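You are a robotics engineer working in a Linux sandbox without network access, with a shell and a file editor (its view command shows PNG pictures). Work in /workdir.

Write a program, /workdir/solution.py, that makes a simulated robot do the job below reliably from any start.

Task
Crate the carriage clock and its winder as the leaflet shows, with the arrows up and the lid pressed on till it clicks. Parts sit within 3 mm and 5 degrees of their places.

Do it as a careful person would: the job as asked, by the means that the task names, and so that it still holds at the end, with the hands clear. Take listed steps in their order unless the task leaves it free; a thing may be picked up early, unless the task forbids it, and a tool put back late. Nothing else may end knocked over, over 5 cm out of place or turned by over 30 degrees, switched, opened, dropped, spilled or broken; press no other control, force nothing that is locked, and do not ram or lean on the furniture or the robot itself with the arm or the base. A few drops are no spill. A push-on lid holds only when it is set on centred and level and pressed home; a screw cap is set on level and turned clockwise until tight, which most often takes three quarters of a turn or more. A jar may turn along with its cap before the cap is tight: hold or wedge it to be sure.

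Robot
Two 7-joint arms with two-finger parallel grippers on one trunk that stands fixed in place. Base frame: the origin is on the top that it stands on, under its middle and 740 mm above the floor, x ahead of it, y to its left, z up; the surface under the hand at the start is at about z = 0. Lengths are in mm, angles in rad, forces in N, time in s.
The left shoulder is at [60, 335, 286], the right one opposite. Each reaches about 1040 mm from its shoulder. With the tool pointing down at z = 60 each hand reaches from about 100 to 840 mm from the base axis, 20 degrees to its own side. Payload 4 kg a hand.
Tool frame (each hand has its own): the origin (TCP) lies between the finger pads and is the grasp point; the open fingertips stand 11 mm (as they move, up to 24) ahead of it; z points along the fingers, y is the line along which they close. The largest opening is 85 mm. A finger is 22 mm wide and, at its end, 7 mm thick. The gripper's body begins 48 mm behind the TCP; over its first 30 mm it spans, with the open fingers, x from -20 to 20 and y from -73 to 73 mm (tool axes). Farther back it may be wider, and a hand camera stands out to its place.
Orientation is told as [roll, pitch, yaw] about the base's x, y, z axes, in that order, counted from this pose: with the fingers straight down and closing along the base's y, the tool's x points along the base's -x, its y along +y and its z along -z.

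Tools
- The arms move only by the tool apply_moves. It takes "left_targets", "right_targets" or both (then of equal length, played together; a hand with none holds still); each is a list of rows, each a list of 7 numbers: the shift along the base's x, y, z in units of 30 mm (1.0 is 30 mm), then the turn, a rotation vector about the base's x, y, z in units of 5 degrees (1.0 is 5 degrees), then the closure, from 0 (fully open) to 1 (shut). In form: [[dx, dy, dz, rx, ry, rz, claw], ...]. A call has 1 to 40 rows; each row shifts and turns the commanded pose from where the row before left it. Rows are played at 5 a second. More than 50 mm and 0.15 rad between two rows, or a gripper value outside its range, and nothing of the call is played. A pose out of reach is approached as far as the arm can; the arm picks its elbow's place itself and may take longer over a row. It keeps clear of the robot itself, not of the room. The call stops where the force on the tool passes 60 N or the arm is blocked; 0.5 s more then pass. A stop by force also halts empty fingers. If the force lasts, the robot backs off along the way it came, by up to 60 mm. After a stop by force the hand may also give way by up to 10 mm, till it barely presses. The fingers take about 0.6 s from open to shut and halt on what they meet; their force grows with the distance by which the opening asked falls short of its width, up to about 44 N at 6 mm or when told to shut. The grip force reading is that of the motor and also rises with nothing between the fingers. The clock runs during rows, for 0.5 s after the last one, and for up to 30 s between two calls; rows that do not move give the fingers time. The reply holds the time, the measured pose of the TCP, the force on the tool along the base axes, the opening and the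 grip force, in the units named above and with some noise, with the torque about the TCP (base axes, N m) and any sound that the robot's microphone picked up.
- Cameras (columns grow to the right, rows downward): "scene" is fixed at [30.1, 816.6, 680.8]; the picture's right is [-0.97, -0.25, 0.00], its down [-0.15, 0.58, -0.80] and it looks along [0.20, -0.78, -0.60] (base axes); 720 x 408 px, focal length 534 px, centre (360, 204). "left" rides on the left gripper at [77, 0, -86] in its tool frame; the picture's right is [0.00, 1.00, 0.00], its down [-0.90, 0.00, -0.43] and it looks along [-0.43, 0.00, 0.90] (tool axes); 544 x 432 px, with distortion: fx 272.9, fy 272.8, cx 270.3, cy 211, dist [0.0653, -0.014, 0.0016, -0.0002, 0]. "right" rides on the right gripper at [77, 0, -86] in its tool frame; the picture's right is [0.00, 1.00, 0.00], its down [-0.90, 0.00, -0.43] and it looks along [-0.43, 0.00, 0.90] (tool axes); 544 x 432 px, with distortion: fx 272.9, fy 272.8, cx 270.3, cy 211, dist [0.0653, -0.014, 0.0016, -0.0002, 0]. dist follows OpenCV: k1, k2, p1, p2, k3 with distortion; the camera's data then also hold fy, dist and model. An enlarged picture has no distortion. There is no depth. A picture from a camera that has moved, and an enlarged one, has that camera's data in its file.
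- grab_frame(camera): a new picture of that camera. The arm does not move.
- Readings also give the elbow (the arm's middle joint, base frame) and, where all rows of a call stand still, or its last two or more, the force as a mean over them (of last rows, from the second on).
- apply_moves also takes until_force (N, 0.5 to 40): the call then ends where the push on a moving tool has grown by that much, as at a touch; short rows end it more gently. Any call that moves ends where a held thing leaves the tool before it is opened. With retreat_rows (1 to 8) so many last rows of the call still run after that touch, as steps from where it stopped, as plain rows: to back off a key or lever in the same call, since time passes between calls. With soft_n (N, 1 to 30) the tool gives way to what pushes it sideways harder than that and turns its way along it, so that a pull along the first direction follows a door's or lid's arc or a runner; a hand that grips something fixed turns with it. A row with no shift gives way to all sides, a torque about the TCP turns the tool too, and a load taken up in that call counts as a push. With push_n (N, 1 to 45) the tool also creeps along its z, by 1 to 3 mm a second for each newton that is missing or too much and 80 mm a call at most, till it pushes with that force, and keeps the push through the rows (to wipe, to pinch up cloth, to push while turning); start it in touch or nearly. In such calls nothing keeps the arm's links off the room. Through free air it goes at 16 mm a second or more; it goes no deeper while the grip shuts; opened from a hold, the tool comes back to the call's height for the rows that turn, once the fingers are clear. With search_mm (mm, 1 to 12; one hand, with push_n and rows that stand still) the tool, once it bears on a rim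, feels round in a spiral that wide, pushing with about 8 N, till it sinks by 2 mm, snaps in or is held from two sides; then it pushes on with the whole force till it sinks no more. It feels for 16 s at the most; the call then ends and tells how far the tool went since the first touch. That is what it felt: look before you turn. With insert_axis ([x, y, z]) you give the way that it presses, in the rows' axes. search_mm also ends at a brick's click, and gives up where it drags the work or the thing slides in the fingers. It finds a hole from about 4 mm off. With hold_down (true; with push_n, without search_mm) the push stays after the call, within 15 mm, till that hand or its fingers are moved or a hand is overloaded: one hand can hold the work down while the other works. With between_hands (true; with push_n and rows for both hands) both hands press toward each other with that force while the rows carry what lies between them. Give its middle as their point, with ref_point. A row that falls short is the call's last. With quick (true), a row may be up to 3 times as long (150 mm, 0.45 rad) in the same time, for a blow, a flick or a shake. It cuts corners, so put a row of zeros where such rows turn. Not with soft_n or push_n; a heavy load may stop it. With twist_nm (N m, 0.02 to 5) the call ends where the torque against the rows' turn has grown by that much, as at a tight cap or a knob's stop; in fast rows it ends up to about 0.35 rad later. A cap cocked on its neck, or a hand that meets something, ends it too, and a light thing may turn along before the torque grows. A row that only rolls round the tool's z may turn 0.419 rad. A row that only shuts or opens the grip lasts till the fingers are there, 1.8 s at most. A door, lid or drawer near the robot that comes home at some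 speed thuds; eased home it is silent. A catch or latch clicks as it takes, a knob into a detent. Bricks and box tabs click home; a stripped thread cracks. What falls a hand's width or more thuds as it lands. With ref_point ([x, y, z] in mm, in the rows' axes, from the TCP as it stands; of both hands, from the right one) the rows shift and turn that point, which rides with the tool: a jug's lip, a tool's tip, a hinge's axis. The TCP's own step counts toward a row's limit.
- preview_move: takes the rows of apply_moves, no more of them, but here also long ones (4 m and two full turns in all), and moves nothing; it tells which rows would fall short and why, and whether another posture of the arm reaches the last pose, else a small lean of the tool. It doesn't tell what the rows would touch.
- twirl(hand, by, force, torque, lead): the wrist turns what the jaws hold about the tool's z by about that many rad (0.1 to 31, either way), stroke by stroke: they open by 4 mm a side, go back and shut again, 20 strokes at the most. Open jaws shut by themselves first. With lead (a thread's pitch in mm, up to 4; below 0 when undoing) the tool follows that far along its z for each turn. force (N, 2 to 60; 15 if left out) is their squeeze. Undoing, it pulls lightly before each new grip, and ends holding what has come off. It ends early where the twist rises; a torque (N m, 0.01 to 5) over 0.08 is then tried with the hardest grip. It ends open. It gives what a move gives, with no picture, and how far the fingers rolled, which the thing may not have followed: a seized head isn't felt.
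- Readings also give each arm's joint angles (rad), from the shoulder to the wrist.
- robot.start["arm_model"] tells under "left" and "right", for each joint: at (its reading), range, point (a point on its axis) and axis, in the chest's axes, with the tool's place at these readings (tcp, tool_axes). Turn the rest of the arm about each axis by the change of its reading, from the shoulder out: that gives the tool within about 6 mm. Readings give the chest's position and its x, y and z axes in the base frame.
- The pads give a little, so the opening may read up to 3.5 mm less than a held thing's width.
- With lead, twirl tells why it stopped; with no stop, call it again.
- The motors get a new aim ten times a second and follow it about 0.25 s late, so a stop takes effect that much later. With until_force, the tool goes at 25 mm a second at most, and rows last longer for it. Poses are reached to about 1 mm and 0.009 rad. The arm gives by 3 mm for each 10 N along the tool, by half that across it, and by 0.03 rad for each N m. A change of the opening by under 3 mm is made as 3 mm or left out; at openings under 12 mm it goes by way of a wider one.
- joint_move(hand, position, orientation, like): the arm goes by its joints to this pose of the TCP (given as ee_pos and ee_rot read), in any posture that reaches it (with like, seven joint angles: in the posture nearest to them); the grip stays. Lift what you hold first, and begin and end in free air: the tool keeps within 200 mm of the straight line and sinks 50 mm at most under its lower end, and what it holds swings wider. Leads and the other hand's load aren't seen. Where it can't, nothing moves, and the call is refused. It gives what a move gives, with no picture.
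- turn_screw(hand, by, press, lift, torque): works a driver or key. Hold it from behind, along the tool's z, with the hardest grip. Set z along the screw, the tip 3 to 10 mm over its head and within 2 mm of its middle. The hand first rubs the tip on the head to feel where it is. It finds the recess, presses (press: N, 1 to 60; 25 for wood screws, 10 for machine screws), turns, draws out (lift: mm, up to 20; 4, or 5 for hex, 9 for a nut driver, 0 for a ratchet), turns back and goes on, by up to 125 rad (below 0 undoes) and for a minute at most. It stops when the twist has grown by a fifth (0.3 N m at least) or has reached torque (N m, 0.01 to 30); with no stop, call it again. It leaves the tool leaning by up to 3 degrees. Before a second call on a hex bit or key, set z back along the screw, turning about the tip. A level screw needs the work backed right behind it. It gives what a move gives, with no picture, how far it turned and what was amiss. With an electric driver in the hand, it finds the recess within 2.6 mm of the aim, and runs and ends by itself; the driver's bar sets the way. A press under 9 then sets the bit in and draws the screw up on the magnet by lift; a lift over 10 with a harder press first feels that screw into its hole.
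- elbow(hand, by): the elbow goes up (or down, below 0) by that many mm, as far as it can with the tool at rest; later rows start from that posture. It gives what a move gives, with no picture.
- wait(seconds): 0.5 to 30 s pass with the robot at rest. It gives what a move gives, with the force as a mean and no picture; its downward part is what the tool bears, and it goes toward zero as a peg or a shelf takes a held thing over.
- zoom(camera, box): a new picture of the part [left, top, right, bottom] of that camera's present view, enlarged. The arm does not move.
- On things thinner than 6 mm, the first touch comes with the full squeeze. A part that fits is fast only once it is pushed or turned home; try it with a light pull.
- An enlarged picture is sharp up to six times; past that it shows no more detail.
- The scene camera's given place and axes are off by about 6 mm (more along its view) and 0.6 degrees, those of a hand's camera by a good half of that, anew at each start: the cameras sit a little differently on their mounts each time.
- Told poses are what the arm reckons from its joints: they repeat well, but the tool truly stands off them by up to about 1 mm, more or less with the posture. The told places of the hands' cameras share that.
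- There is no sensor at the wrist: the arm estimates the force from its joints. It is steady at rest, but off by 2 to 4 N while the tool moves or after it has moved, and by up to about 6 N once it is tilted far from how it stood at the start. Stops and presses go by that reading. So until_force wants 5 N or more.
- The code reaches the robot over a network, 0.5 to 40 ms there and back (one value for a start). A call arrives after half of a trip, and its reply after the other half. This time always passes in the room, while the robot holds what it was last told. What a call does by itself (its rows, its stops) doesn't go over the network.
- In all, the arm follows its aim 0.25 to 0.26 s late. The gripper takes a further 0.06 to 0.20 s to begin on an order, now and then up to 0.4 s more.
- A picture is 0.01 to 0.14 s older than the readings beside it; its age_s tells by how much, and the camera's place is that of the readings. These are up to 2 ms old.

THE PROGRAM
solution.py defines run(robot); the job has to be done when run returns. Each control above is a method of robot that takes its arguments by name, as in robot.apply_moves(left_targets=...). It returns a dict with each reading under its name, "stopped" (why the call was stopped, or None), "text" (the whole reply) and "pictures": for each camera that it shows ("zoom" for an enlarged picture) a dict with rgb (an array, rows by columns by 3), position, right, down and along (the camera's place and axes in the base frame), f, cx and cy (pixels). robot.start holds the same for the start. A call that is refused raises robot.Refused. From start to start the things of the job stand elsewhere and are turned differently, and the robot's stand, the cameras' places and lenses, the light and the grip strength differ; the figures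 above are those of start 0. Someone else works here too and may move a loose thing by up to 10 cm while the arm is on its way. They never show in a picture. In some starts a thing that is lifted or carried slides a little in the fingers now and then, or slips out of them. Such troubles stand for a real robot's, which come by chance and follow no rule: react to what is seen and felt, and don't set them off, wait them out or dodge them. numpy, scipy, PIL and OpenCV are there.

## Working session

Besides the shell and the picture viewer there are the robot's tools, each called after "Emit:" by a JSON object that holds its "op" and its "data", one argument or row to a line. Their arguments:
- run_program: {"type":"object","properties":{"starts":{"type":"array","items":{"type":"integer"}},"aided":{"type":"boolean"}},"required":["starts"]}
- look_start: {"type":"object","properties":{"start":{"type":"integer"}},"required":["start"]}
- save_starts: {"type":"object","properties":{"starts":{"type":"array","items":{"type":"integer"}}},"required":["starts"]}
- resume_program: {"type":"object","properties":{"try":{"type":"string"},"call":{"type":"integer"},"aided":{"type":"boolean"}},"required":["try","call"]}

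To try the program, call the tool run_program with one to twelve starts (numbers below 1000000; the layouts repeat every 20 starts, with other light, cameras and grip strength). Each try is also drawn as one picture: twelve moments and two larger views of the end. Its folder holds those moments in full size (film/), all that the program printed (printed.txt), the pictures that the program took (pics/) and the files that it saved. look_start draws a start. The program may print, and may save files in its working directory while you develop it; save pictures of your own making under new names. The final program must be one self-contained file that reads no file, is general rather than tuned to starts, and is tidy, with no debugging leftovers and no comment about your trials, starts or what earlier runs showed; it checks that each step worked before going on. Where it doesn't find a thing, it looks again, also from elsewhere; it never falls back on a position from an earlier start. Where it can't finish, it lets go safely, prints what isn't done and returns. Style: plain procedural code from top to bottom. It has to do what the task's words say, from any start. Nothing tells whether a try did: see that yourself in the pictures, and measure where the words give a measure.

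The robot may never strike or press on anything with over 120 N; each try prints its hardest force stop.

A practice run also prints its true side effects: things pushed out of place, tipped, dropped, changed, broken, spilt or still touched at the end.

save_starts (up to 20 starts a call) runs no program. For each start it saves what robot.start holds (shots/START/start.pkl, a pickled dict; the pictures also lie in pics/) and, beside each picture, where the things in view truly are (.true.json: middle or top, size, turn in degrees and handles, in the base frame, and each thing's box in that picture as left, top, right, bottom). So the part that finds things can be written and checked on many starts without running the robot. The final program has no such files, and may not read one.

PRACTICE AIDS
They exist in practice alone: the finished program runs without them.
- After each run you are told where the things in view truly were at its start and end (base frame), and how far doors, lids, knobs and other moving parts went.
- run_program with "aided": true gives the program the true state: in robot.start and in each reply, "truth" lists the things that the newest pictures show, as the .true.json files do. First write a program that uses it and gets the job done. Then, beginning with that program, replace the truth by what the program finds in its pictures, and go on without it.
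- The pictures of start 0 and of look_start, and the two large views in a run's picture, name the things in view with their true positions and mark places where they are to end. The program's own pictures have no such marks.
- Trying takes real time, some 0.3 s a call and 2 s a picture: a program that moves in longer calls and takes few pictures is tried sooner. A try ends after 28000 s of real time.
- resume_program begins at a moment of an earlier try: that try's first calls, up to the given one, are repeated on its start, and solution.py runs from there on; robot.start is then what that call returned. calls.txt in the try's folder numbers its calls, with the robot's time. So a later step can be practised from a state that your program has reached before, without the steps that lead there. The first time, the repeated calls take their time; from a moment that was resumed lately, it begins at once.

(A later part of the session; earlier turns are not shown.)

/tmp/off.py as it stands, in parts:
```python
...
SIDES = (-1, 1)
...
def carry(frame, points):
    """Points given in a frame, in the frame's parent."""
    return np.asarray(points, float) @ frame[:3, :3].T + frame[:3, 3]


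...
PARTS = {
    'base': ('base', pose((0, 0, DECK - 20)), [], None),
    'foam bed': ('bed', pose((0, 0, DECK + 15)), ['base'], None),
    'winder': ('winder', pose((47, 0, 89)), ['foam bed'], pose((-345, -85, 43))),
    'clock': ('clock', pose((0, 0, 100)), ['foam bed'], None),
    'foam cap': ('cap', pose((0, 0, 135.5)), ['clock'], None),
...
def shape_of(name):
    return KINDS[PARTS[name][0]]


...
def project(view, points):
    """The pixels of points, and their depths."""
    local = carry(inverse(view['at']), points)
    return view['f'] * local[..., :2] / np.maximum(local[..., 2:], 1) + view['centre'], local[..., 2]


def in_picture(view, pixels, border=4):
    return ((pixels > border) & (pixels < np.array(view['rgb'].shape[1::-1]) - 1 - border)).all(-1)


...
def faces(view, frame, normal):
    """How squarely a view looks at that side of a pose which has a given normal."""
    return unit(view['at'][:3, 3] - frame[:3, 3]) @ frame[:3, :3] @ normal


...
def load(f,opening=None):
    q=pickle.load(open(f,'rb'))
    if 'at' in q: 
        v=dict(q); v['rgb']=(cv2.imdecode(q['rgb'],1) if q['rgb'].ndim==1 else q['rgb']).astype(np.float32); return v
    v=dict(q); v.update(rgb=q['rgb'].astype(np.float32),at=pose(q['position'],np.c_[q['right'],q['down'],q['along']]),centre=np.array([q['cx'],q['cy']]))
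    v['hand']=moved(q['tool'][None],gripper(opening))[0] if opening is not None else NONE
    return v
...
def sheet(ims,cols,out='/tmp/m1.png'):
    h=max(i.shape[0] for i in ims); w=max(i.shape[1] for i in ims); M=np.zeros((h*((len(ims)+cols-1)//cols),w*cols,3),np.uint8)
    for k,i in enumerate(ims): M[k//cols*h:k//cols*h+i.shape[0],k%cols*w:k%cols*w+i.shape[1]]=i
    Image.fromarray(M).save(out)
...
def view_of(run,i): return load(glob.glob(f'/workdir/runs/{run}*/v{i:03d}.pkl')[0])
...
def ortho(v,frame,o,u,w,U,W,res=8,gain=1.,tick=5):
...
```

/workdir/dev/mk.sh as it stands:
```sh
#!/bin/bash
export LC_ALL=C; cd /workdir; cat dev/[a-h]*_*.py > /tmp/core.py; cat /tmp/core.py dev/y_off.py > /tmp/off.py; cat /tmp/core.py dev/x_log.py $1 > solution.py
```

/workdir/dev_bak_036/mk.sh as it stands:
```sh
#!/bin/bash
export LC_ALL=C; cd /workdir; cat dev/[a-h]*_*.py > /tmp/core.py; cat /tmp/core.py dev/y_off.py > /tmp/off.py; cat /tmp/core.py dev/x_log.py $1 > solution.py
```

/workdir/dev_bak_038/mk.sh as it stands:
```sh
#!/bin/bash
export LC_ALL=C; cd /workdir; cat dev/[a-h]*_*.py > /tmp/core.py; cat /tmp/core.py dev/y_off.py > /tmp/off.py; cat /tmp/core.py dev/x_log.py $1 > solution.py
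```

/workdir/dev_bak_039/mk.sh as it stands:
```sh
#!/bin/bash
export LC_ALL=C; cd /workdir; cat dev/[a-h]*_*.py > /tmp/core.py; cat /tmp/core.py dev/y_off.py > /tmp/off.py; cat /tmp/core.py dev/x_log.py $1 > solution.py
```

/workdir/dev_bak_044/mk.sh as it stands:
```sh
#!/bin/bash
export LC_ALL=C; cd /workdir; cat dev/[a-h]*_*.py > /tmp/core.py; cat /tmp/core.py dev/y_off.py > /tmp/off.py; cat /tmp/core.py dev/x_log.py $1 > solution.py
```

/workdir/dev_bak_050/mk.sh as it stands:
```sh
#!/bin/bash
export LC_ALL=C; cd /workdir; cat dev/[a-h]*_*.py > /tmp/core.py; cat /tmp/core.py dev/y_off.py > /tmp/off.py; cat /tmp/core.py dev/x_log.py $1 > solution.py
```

```bash
cd /workdir; bash dev/mk.sh
```

```text
(no output)
```

Emit:
{"op": "run_program", "data": {
  "starts": [255,256,257,260,261,262,264,267,278,279,274,285]
}}

```text
start 255: the program ran to its end; ended at 648 s after 500 calls; force stops 0; side effects: none; picture: runs/064_start255/film.png
truly, at the start (base frame, mm): foam bed middle [340.0, -110.0, 29.0], turned -90.0 degrees; carriage clock middle [305.0, 4.0, 50.0], turned 21.0 degrees; clock winder middle [250.0, 25.0, 43.0], turned -90.0 degrees; foam cap middle [142.0, -122.0, 19.0], turned 175.0 degrees; corner post middle [435.0, -150.0, 78.0], turned -90.0 degrees; corner post middle [435.0, -85.0, 78.0], turned -90.0 degrees; corner post middle [435.0, -20.0, 78.0], turned -90.0 degrees; corner post middle [435.0, 45.0, 78.0], turned -90.0 degrees; long panel middle [450.0, -530.0, 61.0], turned -90.0 degrees; short panel middle [450.0, -675.0, 61.0], turned -90.0 degrees; long panel middle [395.0, -530.0, 61.0], turned -90.0 degrees; short panel middle [395.0, -675.0, 61.0], turned -90.0 degrees; crate lid middle [195.0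, -577.0, 31.0], turned 75.0 degrees; crate base middle [335.0, -320.0, 37.0], turned -90.0 degrees; crate job board middle [335.0, -320.0, 15.0], turned -90.0 degrees; crate leaflet middle [606.0, -300.0, 133.0], turned -89.0 degrees
truly, at the end (base frame, mm): foam bed middle [336.0, -320.0, 69.0], turned -90.0 degrees; carriage clock middle [337.0, -321.0, 100.0], turned -89.0 degrees; clock winder middle [336.0, -367.0, 89.0], turned -89.0 degrees; corner post middle [378.0, -392.0, 90.0], turned -90.0 degrees; corner post middle [378.0, -248.0, 90.0], turned -89.0 degrees; corner post middle [292.0, -392.0, 90.0], turned -180.0 degrees; corner post middle [292.0, -248.0, 90.0], turned -90.0 degrees; long panel middle [292.0, -320.0, 101.0], turned -90.0 degrees; short panel middle [336.0, -248.0, 101.0], turned 0.0 degrees; crate lid middle [335.0, -320.0, 158.0], turned 90.0 degrees; towel middle [322.0, 336.0, 21.0], its own corners [[286.0, 309.0, 3.0], [372.0, 231.0, 3.0], [351.0, 492.0, 5.0], [188.0, 337.0, 4.0]], 30% lying open; crate base middle [335.0, -320.0, 37.0], turned -90.0 degrees; crate job board middle [335.0, -320.0, 15.0], turned -90.0 degrees
The clock is crated and the lid is on.
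bed:p winder:p clock:p cap:p p1:p p2:p p3:p p4:l p4:p far:p near:p left:p right:p lid:p t 648 pics 165 cpu 31

start 256: the program ran to its end; ended at 653 s after 502 calls; force stops 0; side effects: none; picture: runs/064_start256/film.png
truly, at the start (base frame, mm): foam bed middle [314.0, 161.0, 29.0], turned -17.0 degrees; carriage clock middle [487.0, 286.0, 50.0], turned -112.0 degrees; clock winder middle [250.0, 325.0, 43.0], turned -90.0 degrees; foam cap middle [185.0, -97.0, 26.0], turned -155.0 degrees; corner post middle [435.0, 150.0, 78.0], turned -90.0 degrees; corner post middle [435.0, 215.0, 78.0], turned -90.0 degrees; corner post middle [435.0, 280.0, 78.0], turned -90.0 degrees; corner post middle [435.0, 345.0, 78.0], turned -90.0 degrees; long panel middle [450.0, -230.0, 61.0], turned -90.0 degrees; short panel middle [450.0, -375.0, 61.0], turned -90.0 degrees; long panel middle [395.0, -230.0, 61.0], turned -90.0 degrees; short panel middle [395.0, -375.0, 61.0], turned -90.0 degrees; crate lid middle [230.0, -304.0, 31.0], turned 175.0 degrees; crate leaflet middle [613.0, -1.0, 133.0], turned -90.0 degrees; crate base middle [335.0, -20.0, 37.0], turned -90.0 degrees; crate job board middle [335.0, -20.0, 15.0], turned -90.0 degrees
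truly, at the end (base frame, mm): foam bed middle [335.0, -20.0, 69.0], turned -90.0 degrees; carriage clock middle [335.0, -20.0, 100.0], turned -89.0 degrees; corner post middle [378.0, -92.0, 90.0], turned -90.0 degrees; corner post middle [378.0, 52.0, 90.0], turned -90.0 degrees; corner post middle [292.0, -92.0, 90.0], turned 180.0 degrees; corner post middle [292.0, 52.0, 90.0], turned -180.0 degrees; long panel middle [292.0, -20.0, 101.0], turned -90.0 degrees; long panel middle [378.0, -21.0, 101.0], turned -90.0 degrees; crate lid middle [335.0, -20.0, 158.0], turned -90.0 degrees; orange t-shirt middle [321.0, -621.0, 32.0], its own corners (two of the hem, then the upper outer ends) [[236.0, -635.0, 2.0], [313.0, -617.0, 1.0], [369.0, -719.0, 1.0], [264.0, -547.0, 1.0]], the middle of its top edge [411.0, -649.0, 2.0], 20% lying open; towel middle [322.0, 636.0, 21.0], its own corners [[286.0, 609.0, 3.0], [372.0, 531.0, 3.0], [351.0, 792.0, 5.0], [188.0, 637.0, 4.0]], 30% lying open
The clock is crated and the lid is on.
bed:l bed:p winder:p clock:p cap:p p1:p p2:p p3:p p4:p far:p near:p left:p right:p lid:p t 654 pics 163 cpu 34

start 257: the program ran to its end; ended at 796 s after 586 calls; force stops 0; side effects: none; picture: runs/064_start257/film.png
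truly, at the start (base frame, mm): foam bed middle [340.0, 290.0, 29.0], turned -90.0 degrees; carriage clock middle [385.0, 484.0, 50.0], turned -97.0 degrees; clock winder middle [250.0, 425.0, 43.0], turned -90.0 degrees; foam cap middle [175.0, 257.0, 24.0], turned -180.0 degrees; corner post middle [435.0, 250.0, 78.0], turned -90.0 degrees; corner post middle [435.0, 315.0, 78.0], turned -90.0 degrees; corner post middle [435.0, 380.0, 78.0], turned -90.0 degrees; corner post middle [435.0, 445.0, 78.0], turned -90.0 degrees; long panel middle [450.0, -130.0, 61.0], turned -90.0 degrees; short panel middle [450.0, -275.0, 61.0], turned -90.0 degrees; long panel middle [395.0, -130.0, 61.0], turned -90.0 degrees; short panel middle [395.0, -275.0, 61.0], turned -90.0 degrees; crate lid middle [279.0, -300.0, 31.0], turned -104.0 degrees; crate leaflet middle [616.0, 60.0, 133.0], turned -90.0 degrees; crate base middle [335.0, 80.0, 37.0], turned -90.0 degrees; crate job board middle [335.0, 80.0, 15.0], turned -90.0 degrees
truly, at the end (base frame, mm): foam bed middle [336.0, 81.0, 69.0], turned -90.0 degrees; carriage clock middle [337.0, 80.0, 100.0], turned -90.0 degrees; clock winder middle [337.0, 34.0, 89.0], turned -90.0 degrees; foam cap middle [338.0, 80.0, 135.0], turned 90.0 degrees; corner post middle [378.0, 8.0, 90.0], turned -90.0 degrees; corner post middle [378.0, 152.0, 90.0], turned -90.0 degrees; corner post middle [293.0, 8.0, 90.0], turned -180.0 degrees; corner post middle [293.0, 152.0, 90.0], turned -90.0 degrees; long panel middle [293.0, 81.0, 101.0], turned -91.0 degrees; short panel middle [371.0, -38.0, 52.0], turned 86.0 degrees; long panel middle [379.0, 80.0, 101.0], turned -90.0 degrees; short panel middle [336.0, 152.0,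 101.0], turned 0.0 degrees; crate lid middle [279.0, -300.0, 31.0], turned -104.0 degrees; orange t-shirt middle [321.0, -521.0, 32.0], its own corners (two of the hem, then the upper outer ends) [[236.0, -535.0, 2.0], [313.0, -517.0, 1.0], [369.0, -619.0, 1.0], [264.0, -447.0, 1.0]], the middle of its top edge [411.0, -549.0, 2.0], 20% lying open; towel middle [322.0, 736.0, 21.0], its own corners [[286.0, 709.0, 3.0], [372.0, 631.0, 3.0], [351.0, 892.0, 5.0], [188.0, 737.0, 4.0]], 30% lying open
Not done, not in place: right panel, lid
bed:p winder:p clock:p cap:p p1:p p2:p p3:p p4:p far:p near:p left:p right:l right:s right:a right:a right:a right:a right:l right:a right:s right:l t 796 pics 207 cpu 37

start 260: the program ran to its end; ended at 652 s after 488 calls; force stops 0; side effects: none; picture: runs/064_start260/film.png
truly, at the start (base frame, mm): foam bed middle [290.0, 240.0, 29.0], turned -90.0 degrees; carriage clock middle [430.0, 413.0, 50.0], turned 91.0 degrees; clock winder middle [200.0, 375.0, 43.0], turned -90.0 degrees; foam cap middle [152.0, 8.0, 26.0], turned 36.0 degrees; corner post middle [385.0, 200.0, 78.0], turned -90.0 degrees; corner post middle [385.0, 265.0, 78.0], turned -90.0 degrees; corner post middle [385.0, 330.0, 78.0], turned -90.0 degrees; corner post middle [385.0, 395.0, 78.0], turned -90.0 degrees; long panel middle [400.0, -180.0, 61.0], turned -90.0 degrees; short panel middle [400.0, -325.0, 61.0], turned -90.0 degrees; long panel middle [345.0, -180.0, 61.0], turned -90.0 degrees; short panel middle [345.0, -325.0, 61.0], turned -90.0 degrees; crate lid middle [225.0, -333.0, 31.0], turned -139.0 degrees; crate leaflet middle [561.0, 32.0, 133.0], turned -92.0 degrees; crate base middle [285.0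, 30.0, 37.0], turned -90.0 degrees; crate job board middle [285.0, 30.0, 15.0], turned -90.0 degrees
truly, at the end (base frame, mm): foam bed middle [286.0, 30.0, 69.0], turned -90.0 degrees; carriage clock middle [287.0, 30.0, 100.0], turned -90.0 degrees; corner post middle [328.0, -42.0, 90.0], turned -90.0 degrees; corner post middle [328.0, 102.0, 90.0], turned -90.0 degrees; corner post middle [242.0, -42.0, 90.0], turned 180.0 degrees; corner post middle [242.0, 102.0, 90.0], turned 180.0 degrees; long panel middle [242.0, 30.0, 101.0], turned -90.0 degrees; short panel middle [284.0, -42.0, 101.0], turned 0.0 degrees; crate lid middle [285.0, 30.0, 158.0], turned -90.0 degrees; orange t-shirt middle [271.0, -570.0, 32.0], its own corners (two of the hem, then the upper outer ends) [[186.0, -585.0, 2.0], [263.0, -567.0, 1.0], [319.0, -669.0, 1.0], [214.0, -497.0, 1.0]], the middle of its top edge [361.0, -598.0, 2.0], 20% lying open; towel middle [272.0, 686.0, 21.0], its own corners [[236.0, 659.0, 3.0], [321.0, 581.0, 3.0], [300.0, 843.0, 5.0], [138.0, 687.0, 4.0]], 30% lying open
The clock is crated and the lid is on.
bed:p winder:p clock:p cap:p p1:p p2:p p3:p p4:p far:p near:p left:p right:p lid:p t 652 pics 154 cpu 28

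start 261: the program ran to its end; ended at 614 s after 481 calls; force stops 0; side effects: none; picture: runs/064_start261/film.png
truly, at the start (base frame, mm): foam bed middle [306.0, -12.0, 29.0], turned -125.0 degrees; carriage clock middle [431.0, 213.0, 50.0], turned -34.0 degrees; clock winder middle [250.0, 125.0, 43.0], turned -90.0 degrees; foam cap middle [148.0, -35.0, 20.0], turned -34.0 degrees; corner post middle [435.0, -50.0, 78.0], turned -90.0 degrees; corner post middle [435.0, 15.0, 78.0], turned -90.0 degrees; corner post middle [435.0, 80.0, 78.0], turned -90.0 degrees; corner post middle [435.0, 145.0, 78.0], turned -90.0 degrees; long panel middle [450.0, -430.0, 61.0], turned -90.0 degrees; short panel middle [450.0, -575.0, 61.0], turned -90.0 degrees; long panel middle [395.0, -430.0, 61.0], turned -90.0 degrees; short panel middle [395.0, -575.0, 61.0], turned -90.0 degrees; crate lid middle [218.0, -487.0, 31.0], turned 48.0 degrees; crate leaflet middle [614.0, -219.0, 133.0], turned -89.0 degrees; orange t-shirt middle [321.0, -820.0, 32.0], its own corners (two of the hem, then the upper outer ends) [[236.0, -835.0, 2.0], [313.0, -817.0, 1.0], [369.0, -919.0, 1.0], [264.0, -747.0, 1.0]], the middle of its top edge [411.0, -848.0, 2.0], 20% lying open; crate base middle [335.0, -220.0, 37.0], turned -90.0 degrees
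truly, at the end (base frame, mm): carriage clock middle [335.0, -221.0, 100.0], turned -89.0 degrees; corner post middle [378.0, -292.0, 90.0], turned -90.0 degrees; corner post middle [378.0, -148.0, 90.0], turned -90.0 degrees; corner post middle [292.0, -292.0, 90.0], turned 180.0 degrees; corner post middle [292.0, -148.0, 90.0], turned -90.0 degrees; long panel middle [292.0, -221.0, 101.0], turned -90.0 degrees; short panel middle [336.0, -292.0, 101.0], turned 0.0 degrees; long panel middle [378.0, -220.0, 101.0], turned -90.0 degrees; short panel middle [336.0, -147.0, 101.0], turned 0.0 degrees; crate lid middle [335.0, -220.0, 158.0], turned 90.0 degrees; towel middle [322.0, 436.0, 21.0], its own corners [[286.0, 409.0, 3.0], [371.0, 331.0, 3.0], [350.0, 593.0, 5.0], [188.0, 437.0, 4.0]], 30% lying open; orange t-shirt middle [321.0, -820.0, 32.0], its own corners (two of the hem, then the upper outer ends) [[236.0, -835.0, 2.0], [313.0, -817.0, 1.0], [369.0, -919.0, 1.0], [264.0, -747.0, 1.0]], the middle of its top edge [411.0, -848.0, 2.0], 20% lying open
The clock is crated and the lid is on.
bed:p winder:p clock:p cap:p p1:p p2:p p3:p p4:p far:p near:p left:p right:p lid:p t 614 pics 154 cpu 28

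start 262: the program ran to its end; ended at 801 s after 584 calls; force stops 0; side effects: none; picture: runs/064_start262/film.png
truly, at the start (base frame, mm): foam bed middle [346.0, 306.0, 29.0], turned 126.0 degrees; carriage clock middle [485.0, 382.0, 50.0], turned -100.0 degrees; clock winder middle [250.0, 425.0, 43.0], turned -90.0 degrees; foam cap middle [197.0, 155.0, 26.0], turned 99.0 degrees; corner post middle [435.0, 250.0, 78.0], turned -90.0 degrees; corner post middle [435.0, 315.0, 78.0], turned -90.0 degrees; corner post middle [435.0, 380.0, 78.0], turned -90.0 degrees; corner post middle [435.0, 445.0, 78.0], turned -90.0 degrees; long panel middle [450.0, -130.0, 61.0], turned -90.0 degrees; short panel middle [450.0, -275.0, 61.0], turned -90.0 degrees; long panel middle [395.0, -130.0, 61.0], turned -90.0 degrees; short panel middle [395.0, -275.0, 61.0], turned -90.0 degrees; crate lid middle [239.0, -223.0, 31.0], turned -136.0 degrees; crate leaflet middle [615.0, 80.0, 133.0], turned -90.0 degrees; crate base middle [335.0, 80.0, 37.0], turned -90.0 degrees; crate job board middle [335.0, 80.0, 15.0], turned -90.0 degrees
truly, at the end (base frame, mm): foam bed middle [335.0, 79.0, 69.0], turned -89.0 degrees; carriage clock middle [335.0, 80.0, 100.0], turned -90.0 degrees; clock winder middle [336.0, 33.0, 89.0], turned 90.0 degrees; corner post middle [378.0, 8.0, 90.0], turned -90.0 degrees; corner post middle [378.0, 152.0, 90.0], turned -90.0 degrees; corner post middle [292.0, 8.0, 90.0], turned 180.0 degrees; corner post middle [292.0, 152.0, 90.0], turned -180.0 degrees; long panel middle [293.0, 79.0, 101.0], turned -90.0 degrees; long panel middle [379.0, 81.0, 101.0], turned -90.0 degrees; crate lid middle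 [335.0, 80.0, 158.0], turned -90.0 degrees; orange t-shirt middle [321.0, -521.0, 32.0], its own corners (two of the hem, then the upper outer ends) [[236.0, -535.0, 2.0], [313.0, -517.0, 1.0], [369.0, -619.0, 1.0], [264.0, -447.0, 1.0]], the middle of its top edge [411.0, -549.0, 2.0], 20% lying open; towel middle [322.0, 736.0, 21.0], its own corners [[286.0, 709.0, 3.0], [372.0, 631.0, 3.0], [351.0, 892.0, 5.0], [188.0, 737.0, 4.0]], 30% lying open
The clock is crated and the lid is on.
bed:p winder:l winder:l winder:a winder:p clock:p cap:p p1:p p2:p p3:p p4:p far:p near:l near:p left:p right:p lid:p t 800 pics 189 cpu 33

start 264: the program ran to its end; ended at 662 s after 492 calls; force stops 0; side effects: none; picture: runs/064_start264/film.png
truly, at the start (base frame, mm): foam bed middle [340.0, 290.0, 29.0], turned -90.0 degrees; carriage clock middle [334.0, 393.0, 50.0], turned 157.0 degrees; clock winder middle [250.0, 425.0, 43.0], turned -90.0 degrees; foam cap middle [208.0, 203.0, 26.0], turned -97.0 degrees; corner post middle [435.0, 250.0, 78.0], turned -90.0 degrees; corner post middle [435.0, 315.0, 78.0], turned -90.0 degrees; corner post middle [435.0, 380.0, 78.0], turned -90.0 degrees; corner post middle [435.0, 445.0, 78.0], turned -90.0 degrees; long panel middle [450.0, -130.0, 61.0], turned -90.0 degrees; short panel middle [450.0, -275.0, 61.0], turned -90.0 degrees; long panel middle [395.0, -130.0, 61.0], turned -90.0 degrees; short panel middle [395.0, -275.0, 61.0], turned -90.0 degrees; crate lid middle [281.0, -294.0, 31.0], turned -86.0 degrees; crate leaflet middle [608.0, 88.0, 133.0], turned -89.0 degrees; crate base middle [335.0, 80.0, 37.0], turned -90.0 degrees; crate job board middle [335.0, 80.0, 15.0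], turned -90.0 degrees
truly, at the end (base frame, mm): corner post middle [378.0, 8.0, 90.0], turned -90.0 degrees; corner post middle [378.0, 152.0, 90.0], turned -90.0 degrees; corner post middle [292.0, 8.0, 90.0], turned -180.0 degrees; corner post middle [292.0, 152.0, 90.0], turned 180.0 degrees; long panel middle [293.0, 79.0, 101.0], turned -90.0 degrees; short panel middle [335.0, 8.0, 101.0], turned 0.0 degrees; crate lid middle [335.0, 80.0, 158.0], turned -90.0 degrees; orange t-shirt middle [321.0, -520.0, 32.0], its own corners (two of the hem, then the upper outer ends) [[236.0, -535.0, 2.0], [313.0, -517.0, 1.0], [369.0, -619.0, 1.0], [264.0, -447.0, 1.0]], the middle of its top edge [411.0, -548.0, 2.0], 20% lying open; towel middle [322.0, 736.0, 21.0], its own corners [[286.0, 709.0, 3.0], [371.0, 631.0, 3.0], [350.0, 893.0, 5.0], [188.0, 737.0, 4.0]], 30% lying open
The clock is crated and the lid is on.
bed:p winder:p clock:p cap:p p1:p p2:p p3:p p4:p far:p near:p left:p right:p lid:p t 662 pics 159 cpu 27

start 267: the program ran to its end; ended at 635 s after 482 calls; force stops 0; side effects: none; picture: runs/064_start267/film.png
truly, at the start (base frame, mm): foam bed middle [369.0, 201.0, 29.0], turned -77.0 degrees; carriage clock middle [311.0, 323.0, 50.0], turned -17.0 degrees; clock winder middle [250.0, 325.0, 43.0], turned -90.0 degrees; foam cap middle [172.0, 28.0, 23.0], turned -90.0 degrees; corner post middle [435.0, 150.0, 78.0], turned -90.0 degrees; corner post middle [435.0, 215.0, 78.0], turned -90.0 degrees; corner post middle [435.0, 280.0, 78.0], turned -90.0 degrees; corner post middle [435.0, 345.0, 78.0], turned -90.0 degrees; long panel middle [450.0, -230.0, 61.0], turned -90.0 degrees; short panel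 middle [450.0, -375.0, 61.0], turned -90.0 degrees; long panel middle [395.0, -230.0, 61.0], turned -90.0 degrees; short panel middle [395.0, -375.0, 61.0], turned -90.0 degrees; crate lid middle [239.0, -342.0, 31.0], turned 115.0 degrees; crate leaflet middle [611.0, -15.0, 133.0], turned -90.0 degrees; crate base middle [335.0, -20.0, 37.0], turned -90.0 degrees; crate job board middle [335.0, -20.0, 15.0], turned -90.0 degrees
truly, at the end (base frame, mm): foam bed middle [336.0, -21.0, 69.0], turned -90.0 degrees; carriage clock middle [336.0, -21.0, 100.0], turned -89.0 degrees; corner post middle [378.0, -92.0, 90.0], turned -90.0 degrees; corner post middle [378.0, 52.0, 90.0], turned -90.0 degrees; corner post middle [292.0, -92.0, 90.0], turned -90.0 degrees; corner post middle [292.0, 52.0, 90.0], turned -180.0 degrees; long panel middle [292.0, -19.0, 101.0], turned -90.0 degrees; long panel middle [378.0, -21.0, 101.0], turned -90.0 degrees; crate lid middle [335.0, -20.0, 158.0], turned 90.0 degrees; orange t-shirt middle [321.0, -621.0, 32.0], its own corners (two of the hem, then the upper outer ends) [[236.0, -635.0, 2.0], [313.0, -617.0, 1.0], [369.0, -719.0, 1.0], [264.0, -547.0, 1.0]], the middle of its top edge [411.0, -649.0, 2.0], 20% lying open; towel middle [322.0, 636.0, 21.0], its own corners [[286.0, 609.0, 3.0], [372.0, 531.0, 3.0], [351.0, 792.0, 5.0], [188.0, 637.0, 4.0]], 30% lying open
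The clock is crated and the lid is on.
bed:p winder:p clock:p cap:p p1:p p2:p p3:p p4:p far:p near:p left:p right:p lid:p t 635 pics 156 cpu 28

start 278: the program ran to its end; ended at 649 s after 493 calls; force stops 0; side effects: none; picture: runs/064_start278/film.png
truly, at the start (base frame, mm): foam bed middle [340.0, 390.0, 29.0], turned -90.0 degrees; carriage clock middle [434.0, 681.0, 20.0], turned -154.0 degrees; clock winder middle [250.0, 525.0, 43.0], turned -90.0 degrees; foam cap middle [212.0, 239.0, 26.0], turned -111.0 degrees; corner post middle [435.0, 350.0, 78.0], turned -90.0 degrees; corner post middle [435.0, 415.0, 78.0], turned -90.0 degrees; corner post middle [435.0, 480.0, 78.0], turned -90.0 degrees; corner post middle [435.0, 545.0, 78.0], turned -90.0 degrees; long panel middle [450.0, -30.0, 61.0], turned -90.0 degrees; short panel middle [450.0, -175.0, 61.0], turned -90.0 degrees; long panel middle [395.0, -30.0, 61.0], turned -90.0 degrees; short panel middle [395.0, -175.0, 61.0], turned -90.0 degrees; crate lid middle [213.0, -148.0, 31.0], turned -46.0 degrees; crate base middle [335.0, 180.0, 37.0], turned -90.0 degrees; crate job board middle [335.0, 180.0, 15.0], turned -90.0 degrees; crate leaflet middle [613.0, 168.0, 133.0], turned -89.0 degrees
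truly, at the end (base frame, mm): foam bed middle [335.0, 181.0, 69.0], turned -90.0 degrees; carriage clock middle [335.0, 181.0, 100.0], turned -90.0 degrees; corner post middle [378.0, 108.0, 90.0], turned -90.0 degrees; corner post middle [378.0, 252.0, 90.0], turned -90.0 degrees; corner post middle [292.0, 108.0, 90.0], turned -180.0 degrees; corner post middle [292.0, 252.0, 90.0], turned 180.0 degrees; long panel middle [292.0, 180.0, 101.0], turned -90.0 degrees; crate lid middle [335.0, 180.0, 158.0], turned -90.0 degrees; orange t-shirt middle [321.0, -420.0, 32.0], its own corners (two of the hem, then the upper outer ends) [[236.0, -435.0, 2.0], [313.0, -417.0, 1.0], [369.0, -519.0, 1.0], [264.0, -347.0, 1.0]], the middle of its top edge [411.0, -448.0, 2.0], 20% lying open; towel middle [322.0, 836.0, 21.0], its own corners [[286.0, 809.0, 3.0], [371.0, 731.0, 3.0], [350.0, 993.0, 5.0], [188.0, 837.0, 4.0]], 30% lying open
The clock is crated and the lid is on.
bed:p winder:p clock:l clock:p cap:p p1:p p2:p p3:p p4:p far:p near:p left:p right:p lid:p t 649 pics 163 cpu 35

start 279: the program ran to its end; ended at 652 s after 487 calls; force stops 0; side effects: none; picture: runs/064_start279/film.png
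truly, at the start (base frame, mm): foam bed middle [262.0, 233.0, 29.0], turned 29.0 degrees; carriage clock middle [466.0, 467.0, 43.0], turned -175.0 degrees; clock winder middle [200.0, 375.0, 43.0], turned -90.0 degrees; foam cap middle [103.0, 198.0, 21.0], turned 138.0 degrees; corner post middle [385.0, 200.0, 78.0], turned -90.0 degrees; corner post middle [385.0, 265.0, 78.0], turned -90.0 degrees; corner post middle [385.0, 330.0, 78.0], turned -90.0 degrees; corner post middle [385.0, 395.0, 78.0], turned -90.0 degrees; long panel middle [400.0, -180.0, 61.0], turned -90.0 degrees; short panel middle [400.0, -325.0, 61.0], turned -90.0 degrees; long panel middle [345.0, -180.0, 61.0], turned -90.0 degrees; short panel middle [345.0, -325.0, 61.0], turned -90.0 degrees; crate lid middle [204.0, -279.0, 31.0], turned 106.0 degrees; crate base middle [285.0, 30.0, 37.0], turned -90.0 degrees; crate leaflet middle [562.0, 25.0, 133.0], turned -89.0 degrees; crate job board middle [285.0, 30.0, 15.0], turned -90.0 degrees
truly, at the end (base frame, mm): foam bed middle [284.0, 30.0, 69.0], turned -90.0 degrees; carriage clock middle [284.0, 30.0, 100.0], turned -91.0 degrees; clock winder middle [284.0, -17.0, 89.0], turned -90.0 degrees; corner post middle [328.0, -42.0, 90.0], turned -90.0 degrees; corner post middle [328.0, 102.0, 90.0], turned -90.0 degrees; corner post middle [242.0, -42.0, 90.0], turned -180.0 degrees; corner post middle [242.0, 102.0, 90.0], turned 180.0 degrees; long panel middle [241.0, 30.0, 101.0], turned -90.0 degrees; long panel middle [328.0, 31.0, 101.0], turned -90.0 degrees; crate lid middle [285.0, 30.0, 158.0], turned 90.0 degrees; orange t-shirt middle [271.0, -570.0, 32.0], its own corners (two of the hem, then the upper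 outer ends) [[186.0, -585.0, 2.0], [263.0, -567.0, 1.0], [319.0, -669.0, 1.0], [214.0, -497.0, 1.0]], the middle of its top edge [361.0, -598.0, 2.0], 20% lying open; towel middle [272.0, 686.0, 21.0], its own corners [[236.0, 659.0, 3.0], [321.0, 581.0, 3.0], [300.0, 843.0, 5.0], [138.0, 687.0, 4.0]], 30% lying open
The clock is crated and the lid is on.
bed:p winder:p clock:p cap:p p1:p p2:p p3:p p4:p far:p near:p left:p right:p lid:l lid:p t 652 pics 160 cpu 29

start 274: the program ran to its end; ended at 739 s after 536 calls; force stops 0; side effects: none; picture: runs/064_start274/film.png
truly, at the start (base frame, mm): foam bed middle [327.0, 207.0, 29.0], turned 0.0 degrees; carriage clock middle [548.0, 304.0, 20.0], turned 77.0 degrees; clock winder middle [250.0, 325.0, 43.0], turned -90.0 degrees; foam cap middle [190.0, 130.0, 26.0], turned -70.0 degrees; corner post middle [435.0, 150.0, 78.0], turned -90.0 degrees; corner post middle [435.0, 215.0, 78.0], turned -90.0 degrees; corner post middle [435.0, 280.0, 78.0], turned -90.0 degrees; corner post middle [435.0, 345.0, 78.0], turned -90.0 degrees; long panel middle [450.0, -230.0, 61.0], turned -90.0 degrees; short panel middle [450.0, -375.0, 61.0], turned -90.0 degrees; long panel middle [395.0, -230.0, 61.0], turned -90.0 degrees; short panel middle [395.0, -375.0, 61.0], turned -90.0 degrees; crate lid middle [231.0, -350.0, 31.0], turned -16.0 degrees; crate leaflet middle [608.0, 33.0, 133.0], turned -91.0 degrees; crate base middle [335.0, -20.0, 37.0], turned -90.0 degrees; crate job board middle [335.0, -20.0, 15.0], turned -90.0 degrees
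truly, at the end (base frame, mm): foam bed middle [335.0, -20.0, 69.0], turned -90.0 degrees; carriage clock middle [336.0, -21.0, 100.0], turned -90.0 degrees; corner post middle [378.0, -92.0, 90.0], turned -90.0 degrees; corner post middle [378.0, 52.0, 90.0], turned -89.0 degrees; corner post middle [292.0, -92.0, 90.0], turned -180.0 degrees; corner post middle [292.0, 52.0, 90.0], turned -180.0 degrees; long panel middle [292.0, -19.0, 101.0], turned -90.0 degrees; short panel middle [334.0, 52.0, 101.0], turned 0.0 degrees; crate lid middle [335.0, -20.0, 158.0], turned 90.0 degrees; orange t-shirt middle [321.0, -620.0, 32.0], its own corners (two of the hem, then the upper outer ends) [[236.0, -635.0, 2.0], [313.0, -617.0, 1.0], [369.0, -719.0, 1.0], [264.0, -547.0, 1.0]], the middle of its top edge [411.0, -648.0, 2.0], 20% lying open
The clock is crated and the lid is on.
bed:p winder:p clock:l clock:l clock:p cap:p p1:p p2:p p3:p p4:p far:p near:p left:p right:p lid:p t 740 pics 168 cpu 42

start 285: the program ran to its end; ended at 804 s after 562 calls; force stops 0; side effects: none; picture: runs/064_start285/film.png
truly, at the start (base frame, mm): foam bed middle [273.0, 256.0, 29.0], turned 50.0 degrees; carriage clock middle [329.0, 538.0, 20.0], turned -13.0 degrees; clock winder middle [200.0, 375.0, 43.0], turned -90.0 degrees; foam cap middle [95.0, 165.0, 20.0], turned 128.0 degrees; corner post middle [385.0, 200.0, 78.0], turned -90.0 degrees; corner post middle [385.0, 265.0, 78.0], turned -90.0 degrees; corner post middle [385.0, 330.0, 78.0], turned -90.0 degrees; corner post middle [385.0, 395.0, 78.0], turned -90.0 degrees; long panel middle [400.0, -180.0, 61.0], turned -90.0 degrees; short panel middle [400.0, -325.0, 61.0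], turned -90.0 degrees; long panel middle [345.0, -180.0, 61.0], turned -90.0 degrees; short panel middle [345.0, -325.0, 61.0], turned -90.0 degrees; crate lid middle [214.0, -331.0, 31.0], turned -64.0 degrees; crate base middle [285.0, 30.0, 37.0], turned -90.0 degrees; crate leaflet middle [556.0, 33.0, 133.0], turned -91.0 degrees; crate job board middle [285.0, 30.0, 15.0], turned -90.0 degrees
truly, at the end (base frame, mm): foam bed middle [285.0, 29.0, 69.0], turned -89.0 degrees; carriage clock middle [286.0, 29.0, 100.0], turned -89.0 degrees; clock winder middle [287.0, -18.0, 89.0], turned -90.0 degrees; corner post middle [328.0, -42.0, 90.0], turned -89.0 degrees; corner post middle [328.0, 102.0, 90.0], turned -90.0 degrees; corner post middle [242.0, -42.0, 90.0], turned -90.0 degrees; corner post middle [242.0, 102.0, 90.0], turned -180.0 degrees; long panel middle [242.0, 29.0, 101.0], turned -90.0 degrees; long panel middle [328.0, 30.0, 101.0], turned -90.0 degrees; crate lid middle [285.0, 30.0, 158.0], turned -90.0 degrees; orange t-shirt middle [271.0, -570.0, 32.0], its own corners (two of the hem, then the upper outer ends) [[186.0, -585.0, 2.0], [263.0, -567.0, 1.0], [319.0, -669.0, 1.0], [214.0, -497.0, 1.0]], the middle of its top edge [361.0, -598.0, 2.0], 20% lying open; towel middle [272.0, 686.0, 21.0], its own corners [[236.0, 659.0, 3.0], [323.0, 582.0, 3.0], [300.0, 843.0, 5.0], [138.0, 687.0, 4.0]], 30% lying open
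The clock is crated and the lid is on.
bed:p winder:p clock:l clock:l clock:p cap:p p1:p p2:p p3:p p4:p far:p near:p left:p right:p lid:p t 804 pics 169 cpu 39
```

```bash
cd /workdir; dev/lg 064_start257 "plan right panel" 75 | cut -c1-160 | grep -v "see_site\|evidence"
```

```text
[404 527] plan right panel tier 0 n 28 final True right w 5 o 27.0 slant 0/0 goal [72 0 101 0 0 90.]
[411 533] refit #148 see_part v[133] sup [0.96] n 124 d [0.5 0.3] [354.8 114.6 61.2 0 0.2 0.] 
[415 536] refit #149 see_part v[134] sup [0.97] n 124 d [0.1 0.3] [354.8 114.6 61.2 -0.1 0.4 0.2] 
[420 541] refit #150 see_load v[135, 136] sup [0.91, 0.91] n 147 d [0.5 0.2] [354.6 115.1 106.3 0 0.4 0.1] 
[420 541] pick -> True 
[421 545] joint r [117.7 -0.2 263.3] F [0.7, -1.3, -2.2] o 0.0 STOP ['heard: thud', 'stopped (right hand): the held thing left the tool; the commanded pose is n
[421 545] travel FAILED 
[423 547] move_part right panel ==> lost 
[427 556] refit #152 inspect v[137, 138] UNSEEN sup [0.09, 0.3, 0.32, 0.34] n 290 d [0 0.] [117.7 -0.1 61.2 0 -0.3 89.4] 
[427 556] inspect -> False 
[432 566] search (76, 5, 94) v[139, 140] 0.42 [117.92 58.89 65.16 0.21 -7.67 88.39] 1.4s
[432 566] inspect -> True 1.5s
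[432 566] move_part right panel ==> stuck 
[437 577] refit #156 inspect v[141, 142] UNSEEN sup [0.22, 0.32, 0.42, 0.39] n 299 d [0 0.] [117.9 58.9 65.2 0.2 -7.7 88.4] 
[437 577] inspect -> False 
[443 589] search (76, 5, 94) v[143, 144] 0.63 [118.74 85.36 59.8 -0.19 -0.01 -93.26] 1.4s
[443 589] inspect -> True 1.6s
[443 589] plan right panel tier 0 n 24 final True right w 5 o 27.0 slant 0/0 goal [72 0 101 0 0 -90.]
[451 596] refit #164 see_part v[148] sup [0.65, 0.79, 0.83, 0.95] n 124 d [11.6 4.8] [118.5 73.9 61 0 -4.7 -92.2] 
[451 596] move_part right panel ==> again 
[451 596] plan right panel tier 0 n 24 final True right w 5 o 27.0 slant 5/0 goal [72 0 101 0 0 -90.]
[458 609] refit #169 see_part v[152] sup [0.65, 0.8, 0.84, 0.93] n 124 d [13 1.3] [119.3 86.8 61.1 -0.1 -3.4 -92.2] 
[458 609] move_part right panel ==> again 
[458 609] plan right panel tier 0 n 28 final True right w 5 o 27.0 slant 3/0 goal [72 0 101 0 0 -90.]
[465 621] refit #174 see_part v[156] sup [0.77, 0.77, 0.81, 0.92] n 124 d [11.8 2.7] [118.8 75 61.4 -0.1 -6.2 -92.4] 
[465 621] move_part right panel ==> again 
[465 621] plan right panel tier 0 n 18 final True right w 5 o 27.0 slant 6/0 goal [72 0 101 0 0 -90.]
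[472 632] refit #178 see_part v[160] sup [0.67, 0.78, 0.95] n 124 d [11.6 0.8] [119.4 86.6 61.1 -0.1 -7 -92.4] 
[472 632] move_part right panel ==> again 
[472 632] plan right panel tier 0 n 26 final True right w 5 o 27.0 slant 7/0 goal [72 0 101 0 0 -90.]
[482 648] refit #180 see_part v[164] sup [0.99] n 71 d [1.3 1.1] [119.6 87.4 60.2 -1.2 -6.7 -92.1] 
[488 653] refit #182 see_part v[165] sup [0.86, 1.0] n 71 d [2.8 1.7] [119.9 88.6 57.6 -1.2 -5 -92.] 
[493 658] refit #184 see_load v[166, 167] sup [0.77, 0.95] n 90 d [6.4 2.9] [119.5 88.8 96.5 -1.5 -4 -92.4] 
[493 658] pick -> True 
[496 660] refit #185 see_load v[168, 169] sup [0.97] n 93 d [0.2 0.4] [117.6 -0.5 214 -0.6 -0.1 -90.2] 
[499 666] lower to 189.5 F [1 1.3 2.] o 4.9 part [71.9 0.2 189.6 -0.2 0 -90.2] 
[501 666] refit #186 see_load v[170, 171] sup [0.92] n 77 d [0 0.1] [71.9 0.1 189.6 -0.2 0 -90.1] 
[502 668] lower to 183.5 F [2.2 1.4 9.2] o 4.9 part [72.7 0.9 186.9 -0.1 -0.1 -90.2] 
[504 668] refit #187 see_load v[172, 173] sup [0.9] n 76 d [0.7 0.4] [72.4 1.5 186.6 -0.4 -0.1 -90.5] 
[504 668] slides_in -> False 
[508 670] refit #189 see_load v[174, 175] sup [0.76, 0.95] n 93 d [2.6 2.1] [116.2 -2.6 212.5 -0.9 -1.9 -90.3] 
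[514 680] lower to 189.5 F [0.4 0.4 0.8] o 4.9 part [72 -0.5 189.2 -0.1 -0.2 -90.4] 
[516 680] refit #190 see_load v[176, 177] sup [0.94] n 79 d [0.1 0.] [72 -0.4 189.2 -0.1 -0.2 -90.4] 
[517 681] lower to 183.5 F [-0.3 0.4 6.5] o 4.9 part [72.9 -0.9 186.7 0.1 -0.6 -90.4] 
[519 681] refit #191 see_load v[178, 179] sup [0.94] n 83 d [0.3 0.3] [72.6 -0.9 186.7 -0.2 -0.6 -90.5] 
[520 684] apply l [72.5 9.1 220.6] F [0.9, 1.8, 3.6] o 4.9 {'until_force': 14} STOP ["stopped in row 12 (left hand): the force on the tool changed by as much as
[520 684] lower to 100.5 F [0.9 1.8 3.6] o 4.9 part [73.3 9.4 161.7 -0 0.8 -90.2] 
[520 684] slides_in -> False 
[524 687] refit #192 see_load v[180, 181] UNSEEN sup [0.19, 0.25, 0.61, 0.36] n 149 d [0 0.] [117.4 -0.2 213.1 -0.2 0 -90.6] 
[526 687] refit #196 see_load v[182, 183] UNSEEN sup [0.3, 0.23, 0.62, 0.42] n 91 d [0 0.] [117.4 -0.2 213.1 -0.2 0 -90.6] 
[528 687] refit #200 see_load v[184, 185] UNSEEN sup [0.29, 0.26, 0.61, 0.64] n 90 d [0 0.] [117.4 -0.2 213.1 -0.2 0 -90.6] 
[531 689] refit #204 see_load v[186, 187] UNSEEN sup [0.18, 0.21, 0.27, 0.64] n 151 d [0 0.] [119.1 87.8 94.4 -1 -6.6 -92.] 
[533 689] refit #208 see_load v[188, 189] UNSEEN sup [0.17, 0.22, 0.26, 0.67] n 151 d [0 0.] [119.1 87.8 94.4 -1 -6.6 -92.] 
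[535 689] refit #212 see_load v[190, 191] UNSEEN sup [0.18, 0.23, 0.27, 0.63] n 151 d [0 0.] [119.1 87.8 94.4 -1 -6.6 -92.] 
[536 692] lower to 66.1 F [0.6 1.3 0.7] o 4.9 part [119.9 87.8 67.2 -1 -6.6 -92.] 
[537 694] lower to 58.1 F [0.3 0.7 0.8] o 4.9 part [119.9 87.7 57.6 -1 -6.6 -92.] 
[539 696] move_part right panel ==> lost 1.6s
[543 706] refit #216 inspect v[192, 193] UNSEEN sup [0.16, 0.23, 0.26, 0.36] n 312 d [0 0.] [119.9 87.7 65.1 -1 -6.6 -92.] 
[543 706] inspect -> False 
[547 713] search (76, 5, 94) v[194, 195] 0.45 [117.21 49.04 63.58 2.65 -4 -92.96] 1.5s
[547 713] inspect -> True 1.6s
[547 713] plan right panel tier 0 n 8 final True left w 5 o 27.0 slant 34/30 goal [72 0 101 0 0 -90.]
[557 743] refit #224 see_part v[199] sup [0.5, 0.83, 0.83, 1.0] n 36 d [13.4 1.6] [117.1 40.4 73.8 2.2 -5.5 -92.6] 
[557 743] move_part right panel ==> again 
[557 743] move_part right panel ==> stuck 
[561 757] refit #225 inspect v[200, 201] UNSEEN sup [0.19, 0.49, 0.68, 0.68] n 306 d [0 0.] [117.1 40.4 73.8 2.2 -5.5 -92.6] 
[561 757] inspect -> False 
[565 762] search (76, 5, 94) v[202, 203] 0.41 [121.02 44.4 63.6 7.13 -5.03 -92.82] 1.5s
```

View /workdir/runs/064_start257/film.png

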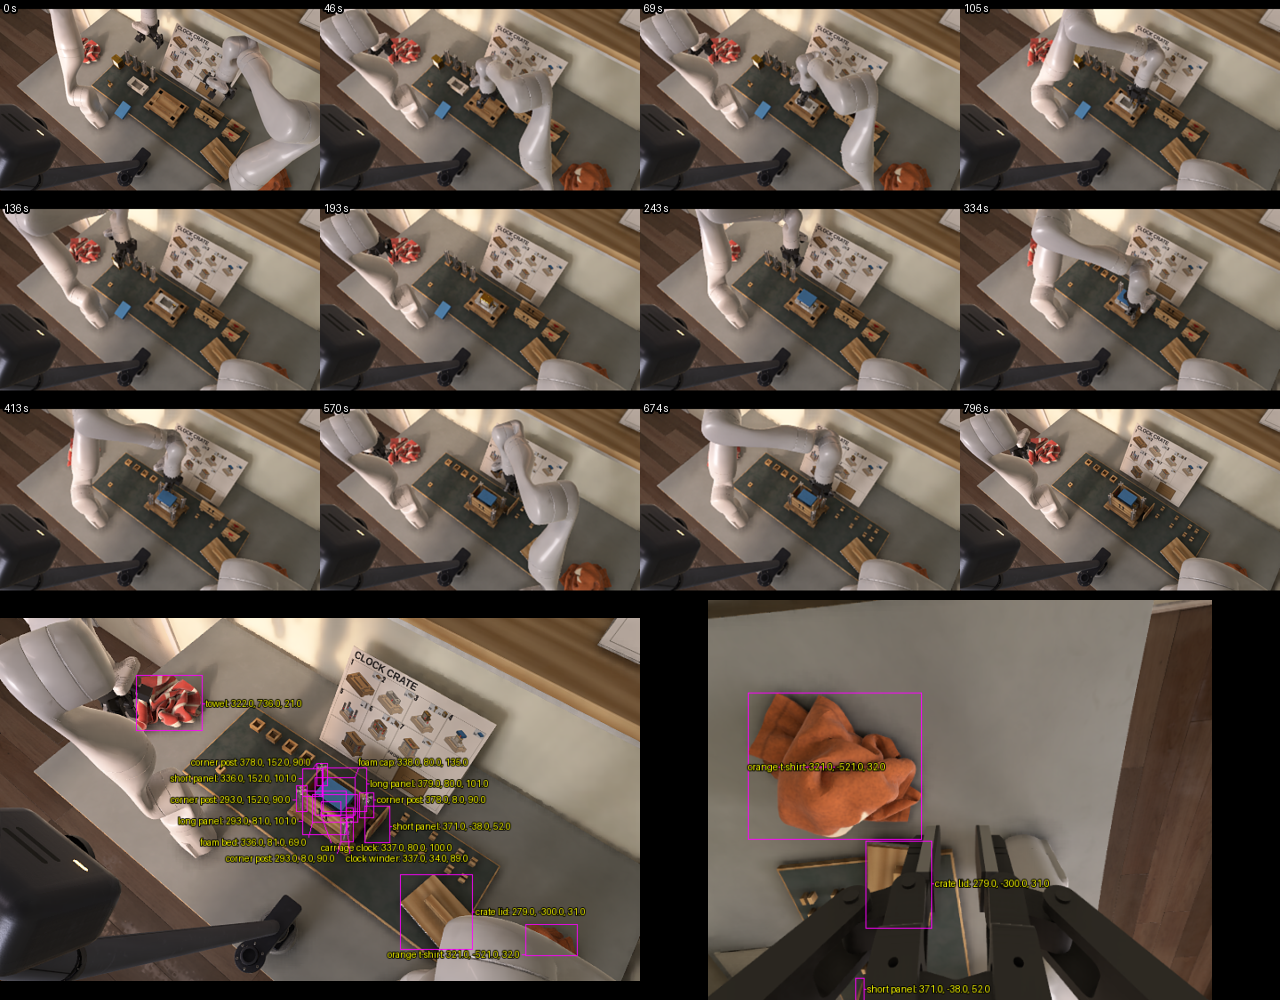

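```bash
cd /workdir; cat > /tmp/ar.py <<'E'
exec(open('/tmp/off.py').read())
best={}
for f in sorted(glob.glob('/workdir/runs/06[24]*/v0[0-1]*.pkl'))[:240]:
    q=pickle.load(open(f,'rb'))
    if q['state']['crate'] is None: continue
    v=load(f)
    for n in ('far panel','near panel','left panel','right panel'):
        F=q['state']['parts'][n]; c=carry(F,list(itertools.product(*zip(-np.array(shape_of(n)['size'])/2,np.array(shape_of(n)['size'])/2))))
        if not in_picture(v,project(v,c)[0]).all(): continue
        for s in SIDES:
            if (s<0)!=(n in('far panel','left panel')) and s<0: continue
            sc=faces(v,F,s*Y)*v['f']/np.linalg.norm(v['at'][:3,3]-F[:3,3]); k=(PARTS[n][0],s)
            if sc>best.get(k,(0,))[0]: best[k]=(sc,f,n,F)
ims=[]
for k,(sc,f,n,F) in sorted(best.items()):
    print(k,round(sc,2),f,n); w=shape_of(n)['size'][0]/2+4
    ims.append(ortho(load(f),F,(0,2.5*k[1],0),X,Z,(-w,w),(-51,51),res=4,tick=10))
ims+=[cv2.resize(view_of('064_start257',i)['rgb'].astype(np.uint8),(514,408)) for i in (139,140,143,144)]
sheet(ims,4)
E
python3 /tmp/ar.py
```

```text
('long panel', -1) 0.26 /workdir/runs/064_start255/v008.pkl far panel
('long panel', 1) 0.0 /workdir/runs/062_start265/v009.pkl far panel
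('short panel', -1) 0.29 /workdir/runs/062_start258/v007.pkl left panel
```

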